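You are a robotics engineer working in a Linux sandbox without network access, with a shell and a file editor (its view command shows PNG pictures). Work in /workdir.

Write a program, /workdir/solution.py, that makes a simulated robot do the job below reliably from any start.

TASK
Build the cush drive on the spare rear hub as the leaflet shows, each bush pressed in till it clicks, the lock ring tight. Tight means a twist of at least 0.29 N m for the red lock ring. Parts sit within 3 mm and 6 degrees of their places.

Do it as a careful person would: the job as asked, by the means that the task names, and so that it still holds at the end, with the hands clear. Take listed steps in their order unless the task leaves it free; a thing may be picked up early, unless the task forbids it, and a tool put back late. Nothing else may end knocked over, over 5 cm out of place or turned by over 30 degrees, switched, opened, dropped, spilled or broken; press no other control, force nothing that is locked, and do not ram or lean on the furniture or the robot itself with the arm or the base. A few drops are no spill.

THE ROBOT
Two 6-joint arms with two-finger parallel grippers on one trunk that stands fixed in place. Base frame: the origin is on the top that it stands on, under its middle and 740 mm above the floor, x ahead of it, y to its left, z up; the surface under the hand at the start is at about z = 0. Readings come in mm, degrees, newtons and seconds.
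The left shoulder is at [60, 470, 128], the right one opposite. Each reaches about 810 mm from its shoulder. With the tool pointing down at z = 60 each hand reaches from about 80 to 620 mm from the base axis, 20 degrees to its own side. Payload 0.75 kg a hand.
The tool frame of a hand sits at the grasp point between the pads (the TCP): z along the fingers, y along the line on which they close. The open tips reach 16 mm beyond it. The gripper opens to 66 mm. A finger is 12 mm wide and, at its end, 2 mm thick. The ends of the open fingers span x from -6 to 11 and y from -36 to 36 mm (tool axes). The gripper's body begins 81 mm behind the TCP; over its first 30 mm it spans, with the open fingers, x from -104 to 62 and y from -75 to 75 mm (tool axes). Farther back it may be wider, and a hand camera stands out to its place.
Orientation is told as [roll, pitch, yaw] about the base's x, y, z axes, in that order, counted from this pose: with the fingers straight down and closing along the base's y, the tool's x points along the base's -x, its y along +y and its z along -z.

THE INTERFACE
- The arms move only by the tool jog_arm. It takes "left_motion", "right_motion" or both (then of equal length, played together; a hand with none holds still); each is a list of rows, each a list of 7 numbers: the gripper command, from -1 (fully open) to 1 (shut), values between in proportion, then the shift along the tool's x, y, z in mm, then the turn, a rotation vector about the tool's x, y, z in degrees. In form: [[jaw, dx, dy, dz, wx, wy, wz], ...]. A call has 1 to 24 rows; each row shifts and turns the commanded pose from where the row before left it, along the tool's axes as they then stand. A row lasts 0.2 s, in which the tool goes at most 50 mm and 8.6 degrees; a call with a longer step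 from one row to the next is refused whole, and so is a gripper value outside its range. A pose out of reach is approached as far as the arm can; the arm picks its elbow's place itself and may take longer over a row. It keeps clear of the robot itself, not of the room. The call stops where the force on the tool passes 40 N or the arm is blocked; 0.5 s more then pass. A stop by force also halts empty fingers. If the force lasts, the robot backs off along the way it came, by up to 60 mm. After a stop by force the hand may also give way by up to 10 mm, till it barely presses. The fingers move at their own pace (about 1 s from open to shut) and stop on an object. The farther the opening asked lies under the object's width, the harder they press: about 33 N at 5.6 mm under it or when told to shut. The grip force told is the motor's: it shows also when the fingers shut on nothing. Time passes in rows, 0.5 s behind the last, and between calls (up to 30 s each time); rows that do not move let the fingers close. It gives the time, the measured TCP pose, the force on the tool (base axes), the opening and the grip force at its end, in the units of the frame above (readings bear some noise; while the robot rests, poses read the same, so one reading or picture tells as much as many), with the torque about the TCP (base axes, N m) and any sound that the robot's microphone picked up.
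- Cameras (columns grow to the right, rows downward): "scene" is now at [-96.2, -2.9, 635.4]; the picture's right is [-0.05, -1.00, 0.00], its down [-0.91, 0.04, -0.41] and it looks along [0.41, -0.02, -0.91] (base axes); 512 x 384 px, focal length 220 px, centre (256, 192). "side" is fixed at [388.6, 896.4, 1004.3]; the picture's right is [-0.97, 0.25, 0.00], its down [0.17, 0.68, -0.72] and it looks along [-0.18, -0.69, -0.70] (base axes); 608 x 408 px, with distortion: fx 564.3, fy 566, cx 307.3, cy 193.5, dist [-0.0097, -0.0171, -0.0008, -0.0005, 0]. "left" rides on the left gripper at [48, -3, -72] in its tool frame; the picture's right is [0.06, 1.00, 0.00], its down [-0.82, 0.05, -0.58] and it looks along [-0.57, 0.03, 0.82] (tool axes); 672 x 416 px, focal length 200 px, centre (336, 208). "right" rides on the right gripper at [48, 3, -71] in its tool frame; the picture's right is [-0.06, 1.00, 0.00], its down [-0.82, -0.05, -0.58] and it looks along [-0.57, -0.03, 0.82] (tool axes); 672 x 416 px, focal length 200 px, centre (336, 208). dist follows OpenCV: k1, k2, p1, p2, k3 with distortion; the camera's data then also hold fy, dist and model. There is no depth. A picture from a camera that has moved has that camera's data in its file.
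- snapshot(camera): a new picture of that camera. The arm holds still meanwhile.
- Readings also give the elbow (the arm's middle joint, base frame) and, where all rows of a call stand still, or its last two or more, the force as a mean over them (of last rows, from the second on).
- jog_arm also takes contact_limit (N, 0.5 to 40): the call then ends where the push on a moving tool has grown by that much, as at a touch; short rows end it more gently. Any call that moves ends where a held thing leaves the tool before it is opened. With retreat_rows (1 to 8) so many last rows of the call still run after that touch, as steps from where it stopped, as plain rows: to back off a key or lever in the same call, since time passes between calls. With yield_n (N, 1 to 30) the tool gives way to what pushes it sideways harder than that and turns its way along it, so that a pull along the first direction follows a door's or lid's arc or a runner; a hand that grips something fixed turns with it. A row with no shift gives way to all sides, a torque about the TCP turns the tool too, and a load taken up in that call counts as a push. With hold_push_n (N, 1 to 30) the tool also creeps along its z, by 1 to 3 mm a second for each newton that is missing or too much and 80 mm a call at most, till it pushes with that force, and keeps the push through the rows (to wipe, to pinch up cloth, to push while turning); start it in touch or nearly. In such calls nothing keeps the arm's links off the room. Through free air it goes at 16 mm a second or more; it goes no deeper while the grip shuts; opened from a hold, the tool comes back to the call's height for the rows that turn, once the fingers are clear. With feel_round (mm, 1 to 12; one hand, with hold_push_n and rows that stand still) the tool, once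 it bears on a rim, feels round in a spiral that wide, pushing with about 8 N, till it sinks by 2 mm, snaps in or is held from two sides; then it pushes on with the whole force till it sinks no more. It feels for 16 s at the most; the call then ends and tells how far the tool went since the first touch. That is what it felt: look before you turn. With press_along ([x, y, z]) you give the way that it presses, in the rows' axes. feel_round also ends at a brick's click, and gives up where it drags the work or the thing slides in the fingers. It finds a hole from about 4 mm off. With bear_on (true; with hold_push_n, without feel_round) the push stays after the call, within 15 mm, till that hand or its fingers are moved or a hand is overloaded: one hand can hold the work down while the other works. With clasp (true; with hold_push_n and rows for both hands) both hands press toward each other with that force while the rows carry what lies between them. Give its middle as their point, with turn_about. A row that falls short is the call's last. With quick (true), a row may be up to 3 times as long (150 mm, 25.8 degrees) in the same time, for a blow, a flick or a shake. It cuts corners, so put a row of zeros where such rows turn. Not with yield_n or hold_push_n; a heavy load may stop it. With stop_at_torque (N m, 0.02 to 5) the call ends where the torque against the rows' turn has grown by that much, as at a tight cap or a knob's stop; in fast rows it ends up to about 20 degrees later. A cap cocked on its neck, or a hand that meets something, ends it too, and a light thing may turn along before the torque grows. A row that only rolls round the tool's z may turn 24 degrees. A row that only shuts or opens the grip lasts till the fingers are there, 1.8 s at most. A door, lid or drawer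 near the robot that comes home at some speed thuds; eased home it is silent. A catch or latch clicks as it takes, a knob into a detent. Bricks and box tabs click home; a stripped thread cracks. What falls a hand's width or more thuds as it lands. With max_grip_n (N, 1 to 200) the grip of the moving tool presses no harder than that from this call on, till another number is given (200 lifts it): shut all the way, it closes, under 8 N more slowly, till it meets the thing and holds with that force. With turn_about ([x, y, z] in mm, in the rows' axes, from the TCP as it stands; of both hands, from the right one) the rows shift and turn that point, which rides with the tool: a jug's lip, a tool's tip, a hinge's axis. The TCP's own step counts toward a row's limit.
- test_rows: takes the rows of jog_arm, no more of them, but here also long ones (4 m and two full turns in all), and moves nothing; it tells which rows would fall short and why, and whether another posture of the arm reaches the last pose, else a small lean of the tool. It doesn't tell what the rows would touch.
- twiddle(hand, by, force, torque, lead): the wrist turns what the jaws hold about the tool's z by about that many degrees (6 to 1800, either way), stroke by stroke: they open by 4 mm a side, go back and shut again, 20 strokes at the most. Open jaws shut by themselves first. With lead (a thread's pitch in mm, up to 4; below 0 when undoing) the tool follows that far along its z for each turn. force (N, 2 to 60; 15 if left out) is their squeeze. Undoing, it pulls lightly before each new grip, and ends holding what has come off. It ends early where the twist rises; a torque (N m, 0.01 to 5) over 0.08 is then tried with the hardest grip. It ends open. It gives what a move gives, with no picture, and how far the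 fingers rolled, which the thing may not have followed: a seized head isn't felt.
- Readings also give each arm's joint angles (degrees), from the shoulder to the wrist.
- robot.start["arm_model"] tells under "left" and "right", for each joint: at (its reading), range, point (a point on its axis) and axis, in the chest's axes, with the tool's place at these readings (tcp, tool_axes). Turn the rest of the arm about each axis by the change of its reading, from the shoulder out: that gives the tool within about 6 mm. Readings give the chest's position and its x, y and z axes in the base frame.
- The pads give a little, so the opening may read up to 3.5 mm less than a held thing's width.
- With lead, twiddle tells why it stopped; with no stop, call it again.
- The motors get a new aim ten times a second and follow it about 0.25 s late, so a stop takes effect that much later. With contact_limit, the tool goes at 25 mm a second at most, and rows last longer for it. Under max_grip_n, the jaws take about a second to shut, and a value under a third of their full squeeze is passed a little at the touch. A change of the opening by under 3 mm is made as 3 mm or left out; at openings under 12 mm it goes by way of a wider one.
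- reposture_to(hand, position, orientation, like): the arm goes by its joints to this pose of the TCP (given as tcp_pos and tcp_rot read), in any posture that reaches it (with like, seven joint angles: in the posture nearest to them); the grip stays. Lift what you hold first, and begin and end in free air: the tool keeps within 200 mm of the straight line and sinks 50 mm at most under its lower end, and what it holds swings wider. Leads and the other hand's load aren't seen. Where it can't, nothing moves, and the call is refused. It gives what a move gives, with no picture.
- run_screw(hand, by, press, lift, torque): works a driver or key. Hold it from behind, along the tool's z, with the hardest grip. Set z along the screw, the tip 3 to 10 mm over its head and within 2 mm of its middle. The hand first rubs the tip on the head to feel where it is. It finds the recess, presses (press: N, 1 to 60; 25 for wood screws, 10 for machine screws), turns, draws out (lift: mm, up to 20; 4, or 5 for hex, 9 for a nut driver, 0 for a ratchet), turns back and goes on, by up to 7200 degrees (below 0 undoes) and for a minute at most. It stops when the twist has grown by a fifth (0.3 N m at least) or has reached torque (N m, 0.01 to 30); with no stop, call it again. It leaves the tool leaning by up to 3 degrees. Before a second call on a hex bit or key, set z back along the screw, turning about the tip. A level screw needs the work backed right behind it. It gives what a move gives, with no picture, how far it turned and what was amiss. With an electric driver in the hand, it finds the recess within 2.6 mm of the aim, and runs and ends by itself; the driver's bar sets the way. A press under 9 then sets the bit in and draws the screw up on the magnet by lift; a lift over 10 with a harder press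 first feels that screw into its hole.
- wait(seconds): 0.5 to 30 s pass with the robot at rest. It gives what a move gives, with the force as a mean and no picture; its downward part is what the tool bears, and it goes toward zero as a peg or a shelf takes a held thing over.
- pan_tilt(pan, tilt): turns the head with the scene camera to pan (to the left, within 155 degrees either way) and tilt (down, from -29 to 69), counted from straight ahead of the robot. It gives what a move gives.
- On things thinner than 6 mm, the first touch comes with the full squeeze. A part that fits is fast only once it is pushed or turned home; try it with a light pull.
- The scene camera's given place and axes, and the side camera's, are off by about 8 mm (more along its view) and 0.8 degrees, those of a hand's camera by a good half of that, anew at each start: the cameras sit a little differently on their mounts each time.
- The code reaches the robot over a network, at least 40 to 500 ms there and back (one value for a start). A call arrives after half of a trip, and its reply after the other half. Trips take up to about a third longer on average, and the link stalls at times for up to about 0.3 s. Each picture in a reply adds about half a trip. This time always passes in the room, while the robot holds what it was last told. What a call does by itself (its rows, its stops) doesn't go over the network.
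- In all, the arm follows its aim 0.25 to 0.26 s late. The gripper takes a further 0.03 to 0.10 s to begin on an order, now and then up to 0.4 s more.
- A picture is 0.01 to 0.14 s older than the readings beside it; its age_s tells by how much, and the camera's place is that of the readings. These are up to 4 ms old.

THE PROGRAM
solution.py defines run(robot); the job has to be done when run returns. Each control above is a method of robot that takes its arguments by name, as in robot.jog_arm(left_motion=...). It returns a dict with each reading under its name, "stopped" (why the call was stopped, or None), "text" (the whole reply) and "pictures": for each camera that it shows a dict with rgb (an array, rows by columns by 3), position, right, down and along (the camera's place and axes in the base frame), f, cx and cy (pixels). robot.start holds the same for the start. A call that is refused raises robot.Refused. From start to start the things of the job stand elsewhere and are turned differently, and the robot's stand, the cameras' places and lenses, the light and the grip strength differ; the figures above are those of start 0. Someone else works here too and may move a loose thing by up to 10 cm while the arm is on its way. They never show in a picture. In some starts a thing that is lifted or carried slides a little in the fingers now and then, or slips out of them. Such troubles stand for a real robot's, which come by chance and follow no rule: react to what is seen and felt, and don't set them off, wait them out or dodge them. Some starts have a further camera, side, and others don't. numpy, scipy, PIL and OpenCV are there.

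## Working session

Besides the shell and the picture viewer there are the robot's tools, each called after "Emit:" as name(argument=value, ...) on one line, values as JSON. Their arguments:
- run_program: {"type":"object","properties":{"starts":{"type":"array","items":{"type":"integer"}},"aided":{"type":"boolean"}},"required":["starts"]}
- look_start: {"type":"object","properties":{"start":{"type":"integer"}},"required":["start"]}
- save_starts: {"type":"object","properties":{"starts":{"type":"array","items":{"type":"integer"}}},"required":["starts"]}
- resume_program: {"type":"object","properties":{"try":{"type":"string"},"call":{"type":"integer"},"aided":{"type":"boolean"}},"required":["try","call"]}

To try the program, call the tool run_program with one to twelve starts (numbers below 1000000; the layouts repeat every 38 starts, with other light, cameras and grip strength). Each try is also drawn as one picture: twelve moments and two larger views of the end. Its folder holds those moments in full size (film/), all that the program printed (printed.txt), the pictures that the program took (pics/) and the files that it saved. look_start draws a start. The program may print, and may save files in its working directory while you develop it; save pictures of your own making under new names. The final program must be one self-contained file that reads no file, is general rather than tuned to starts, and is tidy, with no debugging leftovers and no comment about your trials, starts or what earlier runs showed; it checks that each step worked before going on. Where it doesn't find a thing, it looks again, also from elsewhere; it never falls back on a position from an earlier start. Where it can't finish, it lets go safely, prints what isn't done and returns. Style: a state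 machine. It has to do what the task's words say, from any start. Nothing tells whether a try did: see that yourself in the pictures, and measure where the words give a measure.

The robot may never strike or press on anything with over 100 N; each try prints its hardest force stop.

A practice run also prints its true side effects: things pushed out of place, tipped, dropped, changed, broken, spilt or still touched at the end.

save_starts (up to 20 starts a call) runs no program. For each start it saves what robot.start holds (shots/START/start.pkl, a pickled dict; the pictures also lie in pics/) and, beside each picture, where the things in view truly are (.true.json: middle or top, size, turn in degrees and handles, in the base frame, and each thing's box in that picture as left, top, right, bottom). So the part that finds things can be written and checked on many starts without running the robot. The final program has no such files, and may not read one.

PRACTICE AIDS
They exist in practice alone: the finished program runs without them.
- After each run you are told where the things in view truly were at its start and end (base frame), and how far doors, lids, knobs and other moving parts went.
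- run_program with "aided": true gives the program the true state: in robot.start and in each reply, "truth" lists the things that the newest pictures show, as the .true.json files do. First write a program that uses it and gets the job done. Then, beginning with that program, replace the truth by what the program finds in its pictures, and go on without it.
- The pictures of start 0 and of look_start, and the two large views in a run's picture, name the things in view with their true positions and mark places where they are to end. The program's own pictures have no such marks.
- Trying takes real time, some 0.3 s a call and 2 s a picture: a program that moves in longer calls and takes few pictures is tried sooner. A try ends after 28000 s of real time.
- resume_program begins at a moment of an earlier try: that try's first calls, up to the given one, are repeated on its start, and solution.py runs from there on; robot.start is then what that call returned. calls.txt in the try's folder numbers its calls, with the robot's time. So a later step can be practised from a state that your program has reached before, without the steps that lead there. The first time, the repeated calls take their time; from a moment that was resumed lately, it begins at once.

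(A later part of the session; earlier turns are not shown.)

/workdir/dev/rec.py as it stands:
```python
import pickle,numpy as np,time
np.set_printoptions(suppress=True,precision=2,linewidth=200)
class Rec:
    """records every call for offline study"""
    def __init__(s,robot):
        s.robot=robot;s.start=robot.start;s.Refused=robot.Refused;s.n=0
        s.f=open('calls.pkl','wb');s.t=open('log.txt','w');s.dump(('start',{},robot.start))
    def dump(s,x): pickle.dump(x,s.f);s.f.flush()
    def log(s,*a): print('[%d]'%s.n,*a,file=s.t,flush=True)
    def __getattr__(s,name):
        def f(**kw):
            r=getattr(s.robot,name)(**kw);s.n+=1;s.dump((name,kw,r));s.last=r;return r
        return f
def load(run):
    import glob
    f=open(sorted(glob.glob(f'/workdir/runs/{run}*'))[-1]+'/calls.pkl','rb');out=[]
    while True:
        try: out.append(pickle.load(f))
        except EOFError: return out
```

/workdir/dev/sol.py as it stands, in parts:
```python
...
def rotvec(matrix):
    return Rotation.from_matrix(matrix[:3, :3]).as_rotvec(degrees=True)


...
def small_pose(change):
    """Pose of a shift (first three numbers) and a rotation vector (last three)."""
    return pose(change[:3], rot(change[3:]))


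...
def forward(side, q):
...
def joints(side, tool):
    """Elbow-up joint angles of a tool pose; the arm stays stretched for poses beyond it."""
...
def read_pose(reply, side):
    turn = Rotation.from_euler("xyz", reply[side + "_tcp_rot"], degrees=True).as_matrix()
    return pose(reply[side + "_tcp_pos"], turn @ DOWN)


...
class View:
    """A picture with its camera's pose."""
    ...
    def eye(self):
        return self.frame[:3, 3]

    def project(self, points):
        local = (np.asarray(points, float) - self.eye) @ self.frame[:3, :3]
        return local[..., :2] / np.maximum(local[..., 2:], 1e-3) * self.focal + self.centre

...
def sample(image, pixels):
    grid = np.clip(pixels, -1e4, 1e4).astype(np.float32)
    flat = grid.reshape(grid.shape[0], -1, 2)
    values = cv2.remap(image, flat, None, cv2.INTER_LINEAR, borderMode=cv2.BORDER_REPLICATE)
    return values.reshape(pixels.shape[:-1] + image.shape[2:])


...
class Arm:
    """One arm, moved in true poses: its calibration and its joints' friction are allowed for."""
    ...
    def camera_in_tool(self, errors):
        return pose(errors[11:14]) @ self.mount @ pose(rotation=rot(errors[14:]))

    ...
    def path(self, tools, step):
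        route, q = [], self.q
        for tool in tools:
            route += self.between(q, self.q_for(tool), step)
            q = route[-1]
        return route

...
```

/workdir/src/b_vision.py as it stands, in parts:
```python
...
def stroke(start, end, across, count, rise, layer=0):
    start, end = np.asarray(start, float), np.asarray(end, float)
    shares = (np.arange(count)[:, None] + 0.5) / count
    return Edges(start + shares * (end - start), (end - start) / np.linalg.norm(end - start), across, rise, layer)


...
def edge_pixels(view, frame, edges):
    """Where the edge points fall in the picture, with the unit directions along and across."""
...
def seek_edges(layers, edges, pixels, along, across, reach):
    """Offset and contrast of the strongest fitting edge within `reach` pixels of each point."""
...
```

View /workdir/pics/a.png

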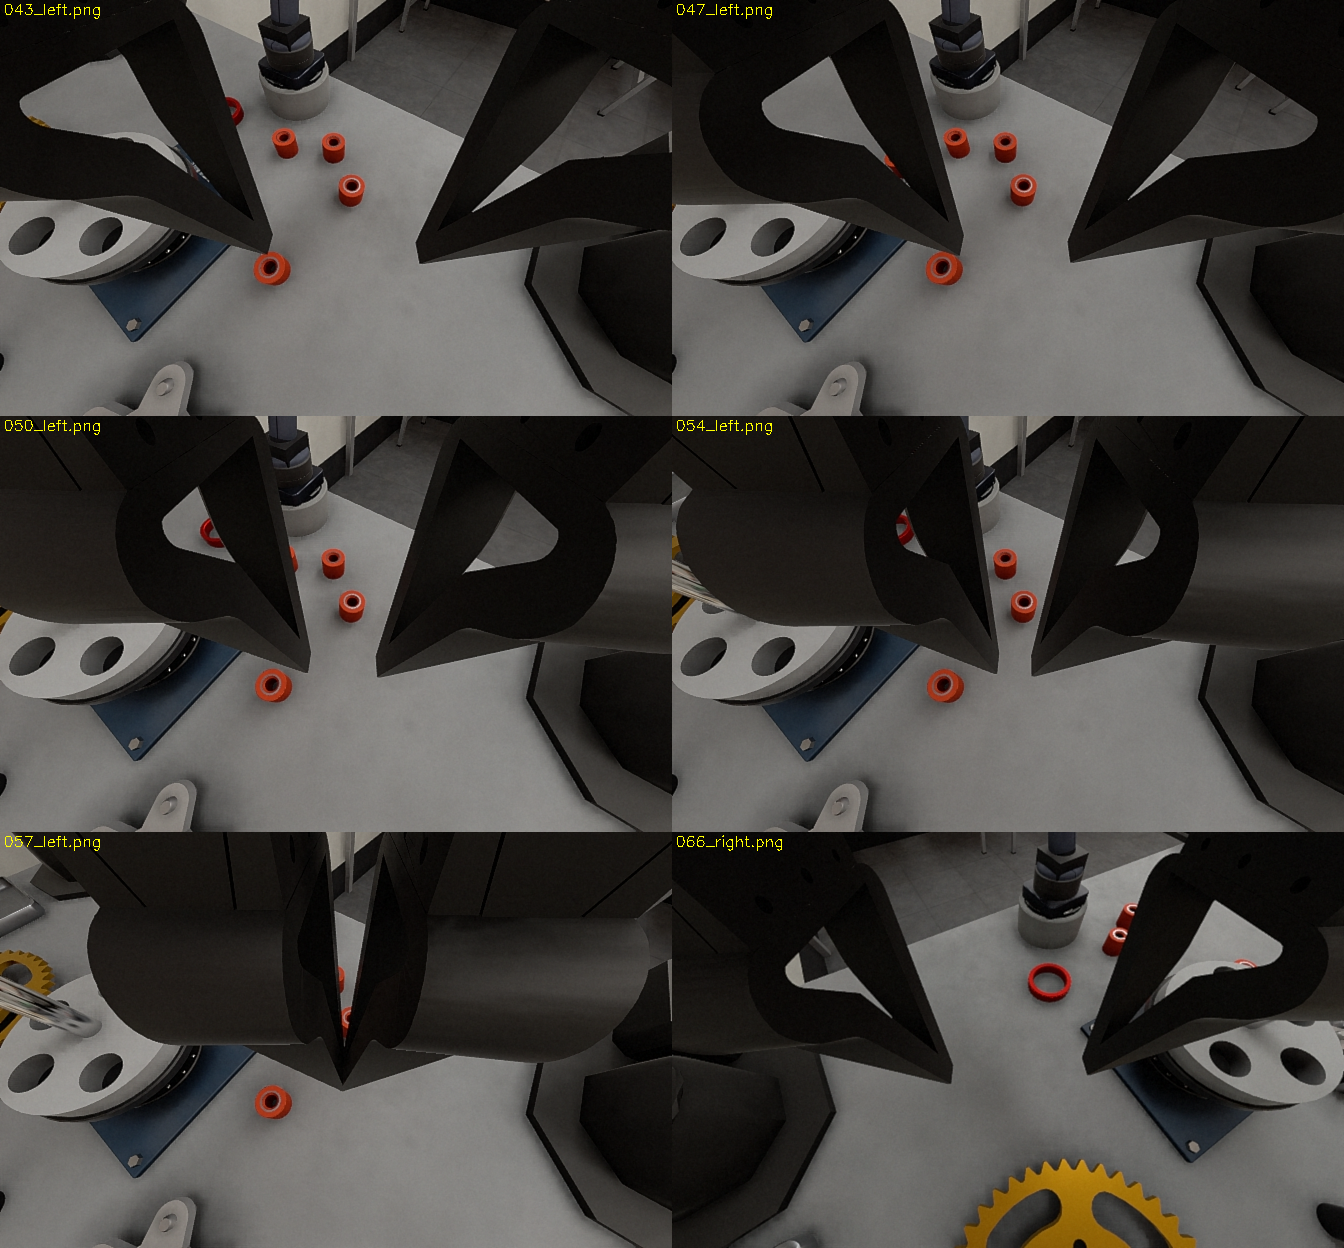

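View /workdir/pics/b.png

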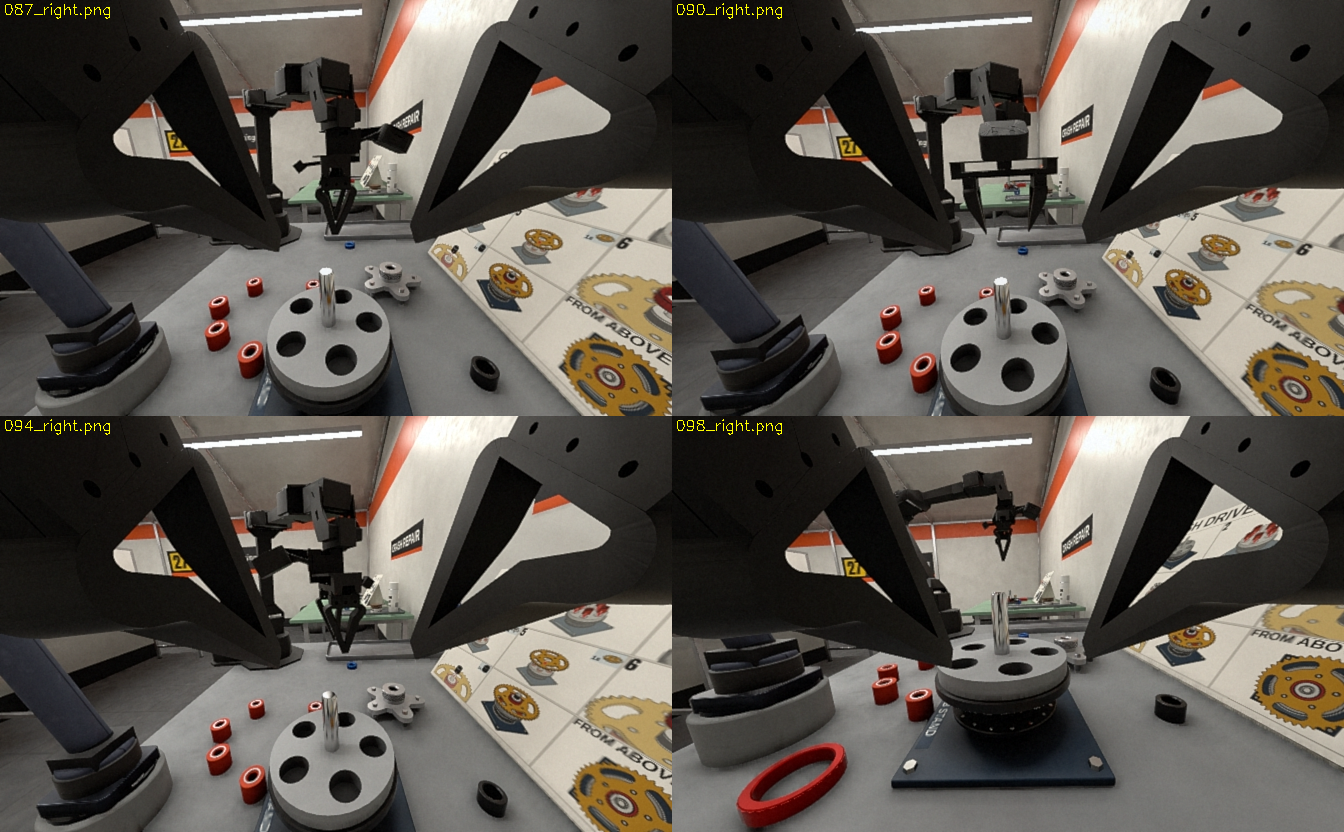

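View /workdir/start0/pics/000_scene.png

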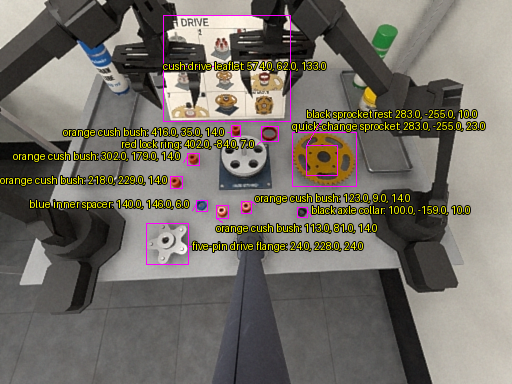

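```bash
cd /workdir && export OMP_NUM_THREADS=1 && cat > dev/t11.py <<'E'
import sys; sys.path.insert(0,'/workdir/dev')
from sol import *
from rec import *
C=load('008')
st=C[0][2]
side='left'
print(st['left_tcp_pos'],st['left_tcp_rot'],st['right_tcp_pos'],st['right_tcp_rot'])
A=read_pose(st,side)
prevq=joints(side,A);preva=prevq
n=0
for name,kw,r in C[1:]:
    if name=='cal': continue
    n+=1
    if name=='jog_arm' and side+'_motion' in kw:
        qs=[]
        for row in kw[side+'_motion']:
            A=A@small_pose(np.array(row[1:]));qs.append(joints(side,A))
        a=joints(side,A);q=joints(side,read_pose(r,side))
        lastd=qs[-1]-(qs[-2] if len(qs)>1 else preva)
        if n>100 and n<140 or n<20: print(n,len(qs),'lag',(a-q),'lastd',lastd,'dq',q-prevq,r['stopped'] or '')
        prevq=q;preva=a
E
python3 dev/t11.py; tail -12 runs/008_start24/log.txt
```

```text
[279.4, 217.9, 300.2] [0.4, 0.4, 0.0] [300.1, -469.7, 325.6] [0.0, 0.5, 0.0]
1 7 lag [ 0.28 -1.42  0.44 -0.64  0.07  0.32] lastd [-5.16 -3.01  3.79 -0.22 -0.78 -5.16] dq [-36.59 -21.48  30.57   0.42  -9.45 -36.66] 
3 18 lag [ 0.07  0.15  0.21  0.21 -0.32 -0.33] lastd [0. 0. 0. 0. 0. 0.] dq [ 53.8   54.95 -58.85  -1.26   4.2  -11.76] 
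5 12 lag [-0.01 -0.22  0.93  0.32 -0.77 -0.44] lastd [0. 0. 0. 0. 0. 0.] dq [  2.28   4.44  -7.52  -2.32   3.56 -67.65] 
7 12 lag [-0.24  0.03  0.34  0.44 -0.21 -0.26] lastd [0. 0. 0. 0. 0. 0.] dq [ -0.65   1.37  -3.11  -0.11   1.26 -72.  ] 
9 23 lag [-0.17  0.92  0.28  0.52 -0.52 -0.58] lastd [ 0.05  2.1   4.35 -0.16 -6.45  0.24] dq [  2.35 -43.67  78.73  -1.97 -55.16 148.36] 
11 14 lag [-0.27  0.02  0.43  0.45 -0.15  0.09] lastd [0. 0. 0. 0. 0. 0.] dq [ -2.06  44.12 -77.62   2.02  53.71  67.61] 
13 12 lag [ 0.01 -2.71  1.04  0.17 -0.53  0.11] lastd [0. 0. 0. 0. 0. 0.] dq [ 0.12 -0.44 -0.59 -0.16  1.42 70.14] 
15 17 lag [ 0.13 -1.04  0.49 -0.41  0.33 -0.25] lastd [-3.19 -3.1   1.96  0.    1.24 -7.64] dq [ -56.25  -60.93   69.36    1.27   -9.01 -130.1 ] 
101 1 lag [-0.11 -2.34  0.66  0.46 -0.57 -0.04] lastd [-0.06 -2.65  0.02  0.    0.08 -0.48] dq [-0.34  0.2  -0.49  0.13  0.44 -0.25] 
102 1 lag [ 0.08 -2.18  0.93  0.25 -0.65  0.09] lastd [ 0.64 -0.24  0.79 -0.35 -0.85  0.58] dq [ 0.45 -0.4   0.51 -0.14 -0.77  0.45] 
103 24 lag [-0.11 -1.94  0.78  0.04 -0.29  0.5 ] lastd [-0.48 -0.28  0.24 -0.    0.07  6.78] dq [-11.62  -7.24   6.77   0.18   1.3  162.38] 
104 4 lag [ 0.06 -1.57  1.08  0.2  -0.76  0.26] lastd [-0.01 -2.97  4.22  0.   -3.58 -0.02] dq [  9.64   9.31 -11.1   -0.13   0.81   9.72] 
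105 1 lag [ 0.06  0.2   0.99  0.19 -0.64  0.41] lastd [ 0.02  3.33  0.05  0.   -0.07  0.16] dq [ 0.01  1.55  0.14  0.01 -0.19  0.01] 
106 1 lag [-0.33 -2.5   0.54  0.24 -0.35  0.23] lastd [-0.39 -3.53 -0.82 -0.01  0.61  0.16] dq [ 0.01 -0.83 -0.37 -0.06  0.31  0.33] 
107 1 lag [-0.4  -2.13  1.56  0.29 -0.78 -0.56] lastd [-0.04 -0.02  1.08 -0.   -0.69 -0.59] dq [ 0.03 -0.39  0.06 -0.05 -0.26  0.2 ] 
108 1 lag [-0.28 -0.08  1.56  0.28 -0.51 -0.26] lastd [-0.04  2.98  0.27  0.3   0.53 -0.38] dq [-0.16  0.92  0.26  0.3   0.26 -0.68] 
109 1 lag [ 0.04 -2.74  1.54 -0.07 -1.15  0.37] lastd [ 0.42 -3.24  0.03 -0.59 -0.7   0.7 ] dq [ 0.11 -0.58  0.05 -0.24 -0.06  0.06] 
110 24 lag [-0.07 -0.22  0.95  0.4  -0.73  0.24] lastd [ 2.46  4.66 -6.9  -0.01  2.24  2.44] dq [  -0.37    0.97   -4.48   -0.46    3.34 -155.27] 
111 1 lag [-0.09 -2.76  1.8   0.16 -1.14  0.2 ] lastd [ 0.   -2.99  4.23 -0.01 -3.58 -0.01] dq [ 0.02 -0.44  3.37  0.24 -3.17  0.03] 
112 1 lag [-0.15 -2.59  1.52  0.48 -0.93 -0.09] lastd [-0.46  0.    0.18  0.37  0.   -0.57] dq [-0.4  -0.17  0.46  0.05 -0.21 -0.28] 
113 1 lag [ 0.08  0.06  0.32  0.47 -0.43  0.1 ] lastd [ 0.63  2.66 -1.1   0.18  0.53  0.51] dq [0.4  0.02 0.1  0.19 0.03 0.32] 
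114 1 lag [-0.27  0.25  0.08  0.48 -0.17 -0.49] lastd [-0.46  0.15 -0.36  0.    0.2  -0.61] dq [-0.11 -0.04 -0.12 -0.01 -0.06 -0.02] 
115 1 lag [-0.21  0.2   0.33  0.43 -0.44 -0.11] lastd [ 0.    0.19 -0.24 -0.    0.26 -0.19] dq [-0.05  0.24 -0.5   0.05  0.54 -0.56] 
116 1 lag [ 0.12 -2.2   0.49  0.17 -0.24  0.24] lastd [ 0.32 -2.71  1.08 -0.36 -0.78  0.78] dq [-0.01 -0.31  0.92 -0.1  -0.98  0.42] 
117 24 lag [ 0.21 -0.62  0.74  0.18 -0.65  0.29] lastd [-0.   -2.65  3.85 -0.   -3.43 -0.01] dq [ -0.    -6.84   8.12   0.39  -2.28 143.74] 
118 1 lag [ 0.14  0.68  0.32  0.21 -0.2   0.27] lastd [ 0.06  3.25  0.14 -0.52 -0.22  0.03] dq [ 0.13  1.95  0.57 -0.55 -0.67  0.06] 
119 1 lag [ 0.08 -1.95 -0.3   0.36  0.02  0.25] lastd [-0.02 -2.78 -0.93  0.46  0.62  0.  ] dq [ 0.05 -0.15 -0.31  0.31  0.4   0.02] 
120 1 lag [-0.09 -2.12  0.73  0.05 -0.77  0.15] lastd [-0.35 -0.17  0.82 -0.41 -0.58  0.  ] dq [-0.18  0.   -0.21 -0.1   0.2   0.11] 
121 1 lag [ 0.21 -1.92  0.48  0.07 -0.32 -0.14] lastd [ 0.39 -0.17  0.13 -0.   -0.18 -0.4 ] dq [ 0.09 -0.36  0.38 -0.02 -0.63 -0.11] 
122 1 lag [ 0.19 -1.84 -0.05  0.07 -0.11 -0.13] lastd [-0.   -0.   -0.85  0.    0.63  0.  ] dq [ 0.01 -0.09 -0.32 -0.    0.41 -0.01] 
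123 18 lag [ 0.12 -1.11  1.27  0.29 -1.1   0.14] lastd [-0.   -3.    4.27 -0.   -3.61 -0.01] dq [  0.73   4.5   -9.01  -0.22   3.65 -96.85] 
124 1 lag [-0.16  0.38  0.64  0.36 -0.56 -0.32] lastd [-0.37  3.15  0.23  0.35 -0.25 -0.47] dq [-0.09  1.66  0.86  0.28 -0.8  -0.01] 
125 1 lag [-0.05 -1.96 -0.35  0.06  0.02 -0.24] lastd [-0.02 -3.02 -0.88 -0.37  0.6  -0.06] dq [-0.12 -0.69  0.12 -0.07  0.03 -0.13] 
126 1 lag [ 0.17 -1.62 -0.48  0.25  0.2  -0.05] lastd [ 0.34 -0.   -0.19  0.    0.11 -0.  ] dq [ 0.12 -0.34 -0.06 -0.19 -0.07 -0.19] 
127 1 lag [ 0.1   0.53 -0.39  0.53  0.12  0.28] lastd [ 0.01  2.65 -0.19  0.37  0.15  0.41] dq [ 0.08  0.5  -0.28  0.09  0.23  0.08] 
128 1 lag [-0.1  -2.17 -0.06  0.44 -0.06  0.09] lastd [-0.35 -2.73 -0.    0.06  0.02  0.06] dq [-0.15 -0.02 -0.33  0.15  0.2   0.25] 
129 14 lag [ 0.01 -0.41  0.72  0.3  -0.56 -0.04] lastd [-0.   -2.52  3.74  0.   -3.39 -0.01] dq [ 2.34 -9.18 12.09  0.14 -4.48 73.31] 
130 1 lag [-0.2   0.48  0.63  0.13 -0.56 -0.32] lastd [-0.41  3.22  0.08 -0.38 -0.05 -0.47] dq [-0.2   2.33  0.17 -0.21 -0.06 -0.2 ] 
131 1 lag [-0.17 -2.34  0.6   0.42 -0.46 -0.28] lastd [-0.02 -2.91  0.02  0.39 -0.03 -0.01] dq [-0.05 -0.08  0.05  0.1  -0.14 -0.05] 
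132 1 lag [-0.05 -1.92  0.5   0.33  0.03 -0.07] lastd [ 0.34 -0.37  0.   -0.39  0.54  0.42] dq [ 0.22 -0.8   0.11 -0.3   0.05  0.21] 
133 1 lag [-0.18  0.43 -0.23  0.61 -0.09 -0.24] lastd [-0.4   2.51 -0.78  0.48 -0.   -0.46] dq [-0.28  0.16 -0.06  0.2   0.12 -0.28] 
134 1 lag [-0.09 -2.28  0.12  0.53 -0.62  0.05] lastd [ 0.38 -2.54 -0.02  0.03 -0.48  0.47] dq [ 0.29  0.16 -0.37  0.11  0.05  0.17] 
135 13 lag [ 0.19 -1.14  0.44  0.35 -0.43  0.22] lastd [-0.01 -2.97  4.23  0.   -3.59 -0.02] dq [ -0.43   5.84 -10.88  -0.2    3.99 -60.84] 
136 1 lag [ 0.14  0.59 -0.14  0.62 -0.21  0.23] lastd [ 0.11  3.23 -1.03  0.42  0.59  0.06] dq [ 0.17  1.49 -0.45  0.15  0.37  0.06] 
137 1 lag [-0.02 -2.09  0.04  0.42 -0.89  0.11] lastd [-0.02 -2.8   0.04  0.   -0.61  0.03] dq [ 0.13 -0.12 -0.14  0.21  0.07  0.14] 
138 1 lag [-0.16 -1.65  0.18  0.12 -0.17 -0.28] lastd [-0.33 -0.07  0.8  -0.37 -0.13 -0.44] dq [-0.18 -0.51  0.65 -0.07 -0.84 -0.04] 
139 1 lag [ 0.13  0.73 -0.38  0.48 -0.03 -0.  ] lastd [ 0.39  2.81 -1.07 -0.08  0.8   0.  ] dq [ 0.09  0.43 -0.51 -0.43  0.65 -0.27] 
[84] 1.0  |   1.7   0.7  15.0  1.5 |   1.4  -0.9 -14.3  1.6 |   0.4   0.9   3.1  0.6 |  -1.4   0.4  -0.4  0.3 |  -0.7  -0.0  -4.4  0.9
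[90] 1.0  |  -2.7  -1.7   7.9  1.0 |   0.7  -0.4  -9.4  1.1 |  -0.5   0.3   0.0  0.3 |  -0.4   0.0   0.4  0.4 |   1.0  -0.1  -0.1  0.2
[96] 1.0  |  -0.3   1.3  10.7  0.9 |   0.1  -1.6 -10.1  1.0 |  -0.4   0.5   0.3  0.3 |   0.3  -1.3   0.1  0.4 |   0.2   1.3  -5.2  0.9
[102] 1.0  |  -1.6   2.7  13.2  1.3 |   0.8  -1.8 -11.6  1.3 |   0.0  -0.6   0.6  0.5 |  -0.1  -0.5  -0.4  0.1 |   2.1   0.4   0.5  0.2
[109] 1.0  |  -0.7   0.5   6.3  0.7 |   0.1  -1.1  -7.7  0.8 |  -0.1  -0.4   1.3  0.2 |  -0.0  -0.7   4.3  0.7 |  -0.1   0.1  -5.0  0.9
[116] 1.0  |   0.1  -0.7   0.9  0.3 |   2.5   1.7   0.0  0.3 |  -1.2  -0.0  -0.6  0.1 |  -0.1   0.0   0.4  0.3 |   0.1   0.2   0.9  0.3
[122] 0.5  |  -1.4   1.7  13.5  1.4 |   0.6  -0.1  -5.5  0.6 |  -0.9  -0.4  -2.6  0.5 |   0.7   0.5  -1.5  0.5 |   0.4  -0.3  -0.5  0.2
[128] 0.5  |  -0.5   1.1  11.3  1.0 |   0.3  -0.6  -7.4  0.7 |   0.8   1.0  -2.1  0.2 |   0.5   0.7   1.1  0.4 |  -0.1  -0.3  -1.6  0.3
[134] 0.5  |  -2.5   0.3  13.0  1.6 |   0.6  -0.5  -6.5  0.9 |   0.7  -0.7  -6.1  0.7 |  -0.6   0.1  -0.3  0.3 |   0.7   0.9  -1.2  0.3
[140] 0.5  |   0.9   2.7   8.0  1.0 |  -0.1   0.3  -2.4  0.5 |  -1.7  -0.6  -0.7  0.4 |   0.1  -0.1   0.3  0.5 |   0.6   0.4  -0.7  0.4
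[146] 0.5  |  -0.1   2.0   9.3  0.9 |   0.9   0.1  -5.7  0.5 |  -0.3   0.6  -3.2  0.5 |  -0.1   0.1   0.6  0.2 |   0.2  -0.4  -1.6  0.0
[152] 0.5  |  -2.5  -0.7   8.8  1.0 |   1.2  -1.2  -9.3  1.2 |   0.0  -0.7  -4.3  0.5 |   0.2   0.6   0.3  0.1 |   1.1  -1.2   0.2  0.2
```

```bash
cd /workdir && export OMP_NUM_THREADS=1 && cat > dev/t12.py <<'E'
import sys; sys.path.insert(0,'/workdir/dev')
from sol import *
from rec import *
C=load('008')
class L: pass
link=L();link.reply=C[0][2]
arms={s:Arm(link,s) for s in ('left','right')}
cal=[c for c in C if c[0]=='cal'][0]
for s in arms: arms[s].errors=cal[1][s]
views=[];last=None;n=0
for name,kw,r in C[1:]:
    if name=='cal': continue
    n+=1
    if name=='snapshot':
        s=kw['camera'];a=arms[s];p=r['pictures'][s]
        v=View(p,a.camera_in_tool(a.errors));v.w=last[s+'_gripper_width'];v.side=s;v.n=n
        views.append(v)
    else: last=r
if __name__=='__main__':
    print([(v.n,v.side,v.w) for v in views])
    tiles=[]
    for v in views[12:22]:
        # lay onto the inner faces
        row=[]
        for sg in (-1,1):
            x,z=np.meshgrid(np.arange(-30,30,.2),np.arange(-55,25,.2))
            P=np.stack([x,np.full(x.shape,sg*v.w/2),z],-1)
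            im=sample(v.rgb,v.project(P));im=(255*(im/255.)**.5).astype(np.uint8)
            for g in range(-30,30,10): im[:,int((g+30)/.2)]=(0,120,255) if g else (255,0,0)
            for g in range(-50,25,10): im[int((g+55)/.2)]=(0,120,255) if g else (255,0,0)
            row.append(im)
        if v.w>40: tiles.append(np.hstack(row))
    M=np.vstack([np.hstack(tiles[:2]),np.hstack(tiles[2:4])])
    cv2.imwrite('pics/m.png',M[...,::-1])
E
python3 dev/t12.py
```

```text
[(4, 'left', 66.0), (6, 'left', 66.0), (8, 'left', 66.0), (10, 'left', 66.0), (12, 'left', 66.0), (14, 'left', 66.0), (17, 'right', 66.0), (19, 'right', 66.0), (21, 'right', 66.0), (23, 'right', 66.0), (25, 'right', 66.0), (27, 'right', 66.0), (33, 'left', 66.0), (36, 'left', 47.9), (39, 'left', 30.0), (42, 'left', 14.9), (45, 'left', 0.0), (51, 'right', 66.0), (54, 'right', 47.9), (57, 'right', 30.0), (60, 'right', 14.9), (63, 'right', 0.0), (68, 'right', 66.0), (71, 'right', 66.0), (74, 'right', 66.0), (77, 'right', 66.0)]
```

View /workdir/pics/m.png

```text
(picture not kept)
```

```bash
cd /workdir && export OMP_NUM_THREADS=1 && cat > dev/t13.py <<'E'
from t12 import *
from scipy.optimize import least_squares
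V=[v for v in views[12:22] if v.w>10]
# segments in finger frame (y outward from the inner face)
segs={'far':([-1.6,0,13],[-9,0,-30],[-1,0,0]),'tip':([0,0,15.5],[8,0,15.5],[0,0,1]),'near':([9.5,1.5,13],[19,4,-20],[1,0,0])}
def place(P,sg,w): return np.asarray(P)*[1,sg,1]+[0,sg*w/2,0]
for name,(a,b,ac) in segs.items():
    p=np.array(a+b,float)
    for it in range(4):
        obs=[]
        for v in V:
            for sg in (-1,1):
                e=stroke(place(p[:3],sg,v.w),place(p[3:],sg,v.w),ac,14,1)
                px,al,acr=edge_pixels(v,np.eye(4),e)
                if name=='tip': acr=acr*np.sign(acr[:,:1]*-sg)
                o,s=seek_edges([v.grey],e,px,al,acr,5 if it==0 else 3)
                k=s>15
                if k.sum()>3: obs.append((v,sg,(px+o[:,None]*acr)[k]))
        p0=p.copy()
        def res(p):
            out=[]
            for v,sg,q in obs:
                A,B=v.project(place([p[:3],p[3:]],sg,v.w));d=(B-A)/np.linalg.norm(B-A)
                out.append((q-A)@[d[1],-d[0]])
            return np.concatenate(out+[(p-p0)*0.05])
        r=least_squares(res,p,loss='soft_l1',f_scale=.3);p=r.x
    print(name,p,np.std(r.fun),[(v.side[0],int(v.w),sg,round(float(np.mean((lambda A,B:(q-A)@np.array([(B-A)[1],-(B-A)[0]])/np.linalg.norm(B-A))(*v.project(place([p[:3],p[3:]],sg,v.w))))),1)) for v,sg,q in obs])
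E
cd dev && python3 t13.py
```

```text
far [ -2.63   0.36  13.39 -17.6    4.58 -27.68] 0.21982524956035424 [('l', 66, -1, -0.1), ('l', 66, 1, -0.1), ('l', 47, -1, -0.1), ('l', 47, 1, 0.0), ('l', 30, -1, 0.2), ('l', 30, 1, -0.2), ('l', 14, -1, 0.2), ('l', 14, 1, -0.1), ('r', 66, -1, 0.2), ('r', 66, 1, 0.5), ('r', 47, -1, 0.1), ('r', 47, 1, 0.4), ('r', 30, -1, 0.2), ('r', 30, 1, 0.2), ('r', 14, -1, 0.1), ('r', 14, 1, 0.2)]
tip [-0.02  0.05 16.13  7.98  0.12 16.34] 0.1921201070219266 [('l', 66, -1, 0.2), ('l', 66, 1, 0.0), ('l', 47, -1, 0.2), ('l', 47, 1, -0.0), ('l', 30, -1, 0.0), ('l', 30, 1, 0.2), ('l', 14, -1, -0.1), ('l', 14, 1, 0.2), ('r', 66, -1, -0.2), ('r', 66, 1, -0.2), ('r', 47, -1, -0.1), ('r', 47, 1, -0.3), ('r', 30, -1, -0.3), ('r', 30, 1, -0.1), ('r', 14, -1, -0.2), ('r', 14, 1, -0.3)]
near [  8.65   3.66  13.58  15.08  17.56 -18.01] 0.31857369790816426 [('l', 66, -1, -0.3), ('l', 66, 1, 0.1), ('l', 47, -1, -0.2), ('l', 47, 1, -0.2), ('l', 30, -1, -0.0), ('l', 30, 1, -0.3), ('l', 14, -1, 0.1), ('l', 14, 1, -0.4), ('r', 66, -1, 0.2), ('r', 66, 1, 0.5), ('r', 47, -1, 0.2), ('r', 47, 1, 0.4), ('r', 30, -1, 0.3), ('r', 30, 1, 0.2), ('r', 14, -1, 0.3), ('r', 14, 1, 0.1)]
```

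```bash
cd /workdir && export OMP_NUM_THREADS=1 && cat > dev/t14.py <<'E'
import sys; sys.path.insert(0,'/workdir/dev')
from sol import *
from rec import *
from plot import *
from scipy.optimize import least_squares
C=load('008')
st=C[0][2]
side='left'
def jac(side,q):
    T=forward(side,q);J=[]
    for k in range(6):
        d=np.zeros(6);d[k]=1e-3;U=forward(side,q+d)
        J.append(np.r_[(U[:3,3]-T[:3,3])/1000,np.radians(rotvec(U[:3,:3]@T[:3,:3].T))]/np.radians(1e-3))
    return np.array(J)
A0=read_pose(st,side);rel=np.eye(4);D=[]
for name,kw,r in C[1:]:
    if name=='jog_arm' and side+'_motion' in kw:
        for row in kw[side+'_motion']: rel=rel@small_pose(np.array(row[1:]))
        q=joints(side,read_pose(r,side))
        D.append((rel.copy(),q,jac(side,q)@np.r_[r[side+'_ft_force'],r[side+'_torque']]))
Q=np.array([d[1] for d in D]);TA=np.array([d[2] for d in D])
def lags(p): return np.array([joints(side,A0@small_pose(p)@d[0])-d[1] for d in D])
def res(p):
    L=lags(p);out=[]
    for k in range(6):
        X=np.c_[TA[:,k],np.ones(len(L))];out.append(L[:,k]-X@np.linalg.lstsq(X,L[:,k],rcond=None)[0])
    return np.concatenate(out+[p*.05])
r=least_squares(res,np.zeros(6));print(r.x);L=lags(r.x)
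for k in range(6):
    X=np.c_[TA[:,k],np.ones(len(L))];c=np.linalg.lstsq(X,L[:,k],rcond=None)[0]
    print(k+1,c,'lag sd',L[:,k].std().round(2),'res',(L[:,k]-X@c).std().round(2),'tau sd',TA[:,k].std().round(2))
print(C[20][2]['text'] if C[20][0]=='jog_arm' else C[21][2]['text'])
E
python3 dev/t14.py; cat dev/plot.py | head -30
```

```text
[  1.63   1.86 -11.87   0.14  -0.86  -0.01]
1 [-0.04  0.12] lag sd 0.2 res 0.2 tau sd 0.3
2 [-0.13 -1.4 ] lag sd 1.09 res 1.08 tau sd 0.93
3 [-0.12 -1.13] lag sd 0.54 res 0.48 tau sd 2.13
4 [-0.15 -0.4 ] lag sd 0.16 res 0.16 tau sd 0.12
5 [0.04 1.23] lag sd 0.34 res 0.33 tau sd 1.56
6 [-5.76 -0.02] lag sd 0.29 res 0.26 tau sd 0.02
clock: 47.7
left_tcp_pos: [283.2, 430.7, 247.5]
left_tcp_rot: [2.0, -0.1, 4.9]
left_ft_force: [6.7, -1.7, 2.9]
left_torque: [0.02, -0.23, 0.0]
left_gripper_width: 66.0
left_gripper_force: 0.1
left_joint angles: [11.8, -24.6, 0.0, 110.5, -2.0, 94.6, 16.5]
left_elbow: [-10.1, 484.0, 425.8]
right_tcp_pos: [265.0, -11.4, 197.8]
right_tcp_rot: [-2.0, -1.3, -75.2]
right_ft_force: [-1.7, -3.6, -1.4]
right_torque: [-0.21, 0.05, -0.01]
right_gripper_width: 66.0
right_gripper_force: 0.1
right_joint angles: [65.6, 33.4, 0.0, 46.7, 0.8, 102.2, 141.0]
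right_elbow: [148.9, -273.9, 346.0]
right joints allow a turn about the tool's z of: [30.0, -310.0]
chest position: [-0.0, 0.1, 128.0]
chest axes: [[1.0, 0.0, 0.0], [0.0, 1.0, 0.0], [0.0, 0.0, 1.0]]
head pan, tilt: [3.7, 65.1]
import cv2,numpy as np
COL={'k':(0,0,0),'r':(0,0,255),'g':(0,160,0),'b':(255,0,0),'m':(200,0,200),'c':(200,200,0)}
def panel(series,w=700,h=170,title=''):
    im=np.full((h,w,3),255,np.uint8)
    xs=np.concatenate([np.asarray(s[0],float) for s in series]);ys=np.concatenate([np.asarray(s[1],float) for s in series])
    x0,x1,y0,y1=np.nanmin(xs),np.nanmax(xs),np.nanmin(ys),np.nanmax(ys)
    x1+=1e-6;y1+=1e-6
    X=lambda x:int(45+(x-x0)/(x1-x0)*(w-55));Y=lambda y:int(h-18-(y-y0)/(y1-y0)*(h-28))
    def ticks(a,b,n):
        st=10**np.floor(np.log10((b-a)/n));st*=min([m for m in (1,2,5,10) if (b-a)/st/m<=n]+[10]);return np.arange(np.ceil(a/st)*st,b,st)
    for t in ticks(y0,y1,7):
        cv2.line(im,(45,Y(t)),(w,Y(t)),(220,220,220));cv2.putText(im,'%g'%round(t,4),(2,Y(t)+4),0,.35,(0,0,0))
    for t in ticks(x0,x1,12):
        cv2.line(im,(X(t),0),(X(t),h-18),(220,220,220));cv2.putText(im,'%g'%round(t,4),(X(t)-8,h-5),0,.35,(0,0,0))
    for x,y,st in series:
        pts=[(X(a),Y(b)) for a,b in zip(x,y) if np.isfinite(a) and np.isfinite(b)]
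        if '-' in st: cv2.polylines(im,[np.array(pts)],False,COL[st[0]],1,cv2.LINE_AA)
        if '.' in st:
            for p in pts: cv2.circle(im,p,2,COL[st[0]],-1)
    cv2.putText(im,title,(50,12),0,.45,(120,0,0))
    return im
def grid(ps,cols,out='pics/m.png'):
    while len(ps)%cols: ps.append(ps[0]*0)
    cv2.imwrite(out,np.vstack([np.hstack(ps[i:i+cols]) for i in range(0,len(ps),cols)]))
```

```bash
cd /workdir && head -12 runs/008_start24/calls.txt | cut -c1-200; sed -n 28,36p runs/008_start24/calls.txt | cut -c1-160; ls runs/008_start24 ; python3 - <<'E'
import sys; sys.path.insert(0,'/workdir/dev')
from rec import *
C=load('008')
for t in C[0][2]['truth']: print(t)
E
```

```text
1 2.3 s jog_arm
2 3.8 s jog_arm
3 8.3 s jog_arm
4 8.7 s snapshot
5 12.4 s jog_arm
6 12.8 s snapshot
7 16.3 s jog_arm
8 16.6 s snapshot
9 22.3 s jog_arm
10 22.7 s snapshot
11 26.6 s jog_arm
12 26.9 s snapshot
28 68.2 s jog_arm
29 70.0 s jog_arm
30 75.2 s jog_arm
31 76.4 s jog_arm
32 77.8 s jog_arm
33 78.2 s snapshot
34 79.8 s jog_arm
35 81.2 s jog_arm
36 81.5 s snapshot
calls.pkl
calls.txt
film
film.png
log.txt
pics
printed.txt
solution.py
{'name': 'blue inner spacer', 'centre': [323.0, 353.0, 6.0], 'size': [32.0, 32.0, 11.0], 'yaw': 27.0, 'tilt': 0, 'foot_top_z': [0.0, 11.0]}
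{'name': 'five-pin drive flange', 'centre': [379.0, 153.0, 24.0], 'size': [114.0, 110.0, 47.0], 'yaw': 116.0, 'tilt': 0, 'foot_top_z': [0.0, 47.0]}
{'name': 'quick-change sprocket', 'centre': [354.0, -251.0, 23.0], 'size': [208.0, 208.0, 6.0], 'yaw': -90.0, 'tilt': 0, 'foot_top_z': [20.0, 26.0]}
{'name': 'black axle collar', 'centre': [440.0, -24.0, 10.0], 'size': [27.0, 27.0, 20.0], 'yaw': 146.0, 'tilt': 0, 'foot_top_z': [0.0, 20.0]}
{'name': 'orange cush bush', 'centre': [158.0, 11.0, 14.0], 'size': [30.0, 30.0, 27.0], 'yaw': 116.0, 'tilt': 0, 'foot_top_z': [0.0, 27.0]}
{'name': 'orange cush bush', 'centre': [230.0, 144.0, 14.0], 'size': [30.0, 30.0, 27.0], 'yaw': 137.0, 'tilt': 0, 'foot_top_z': [0.0, 27.0]}
{'name': 'orange cush bush', 'centre': [66.0, 111.0, 14.0], 'size': [30.0, 30.0, 27.0], 'yaw': 143.0, 'tilt': 0, 'foot_top_z': [0.0, 27.0]}
{'name': 'orange cush bush', 'centre': [94.0, 51.0, 14.0], 'size': [30.0, 30.0, 27.0], 'yaw': -37.0, 'tilt': 0, 'foot_top_z': [0.0, 27.0]}
{'name': 'orange cush bush', 'centre': [110.0, 164.0, 14.0], 'size': [30.0, 30.0, 27.0], 'yaw': 68.0, 'tilt': 0, 'foot_top_z': [0.0, 27.0]}
{'name': 'red lock ring', 'centre': [94.0, -73.0, 7.0], 'size': [58.0, 58.0, 14.0], 'yaw': -46.0, 'tilt': 0, 'foot_top_z': [0.0, 14.0]}
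{'name': 'awning hub grease tin', 'centre': [477.0, -506.0, 34.0], 'size': [82.0, 82.0, 60.0], 'yaw': -94.0, 'tilt': 0, 'foot_top_z': [4.0, 64.0]}
{'name': 'steel drip pan', 'centre': [422.0, -497.0, 10.0], 'size': [150.0, 480.0, 20.0], 'yaw': -94.0, 'tilt': 0, 'foot_top_z': [0.0, 20.0]}
{'name': 'awning contact spray can', 'centre': [597.0, -509.0, 107.0], 'size': [66.0, 66.0, 205.0], 'yaw': -94.0, 'tilt': 0, 'foot_top_z': [4.0, 209.0]}
{'name': 'black sprocket rest', 'centre': [354.0, -251.0, 10.0], 'size': [110.0, 110.0, 20.0], 'yaw': -100.0, 'tilt': 0, 'foot_top_z': [0.0, 20.0]}
{'name': 'cush drive leaflet', 'centre': [613.0, 71.0, 133.0], 'size': [420.0, 193.0, 265.0], 'yaw': -93.0, 'tilt': 0, 'foot_top_z': [0.0, 265.0]}
{'name': 'steel drip pan', 'centre': [489.0, 461.0, 10.0], 'size': [150.0, 480.0, 20.0], 'yaw': -94.0, 'tilt': 0, 'foot_top_z': [0.0, 20.0]}
```

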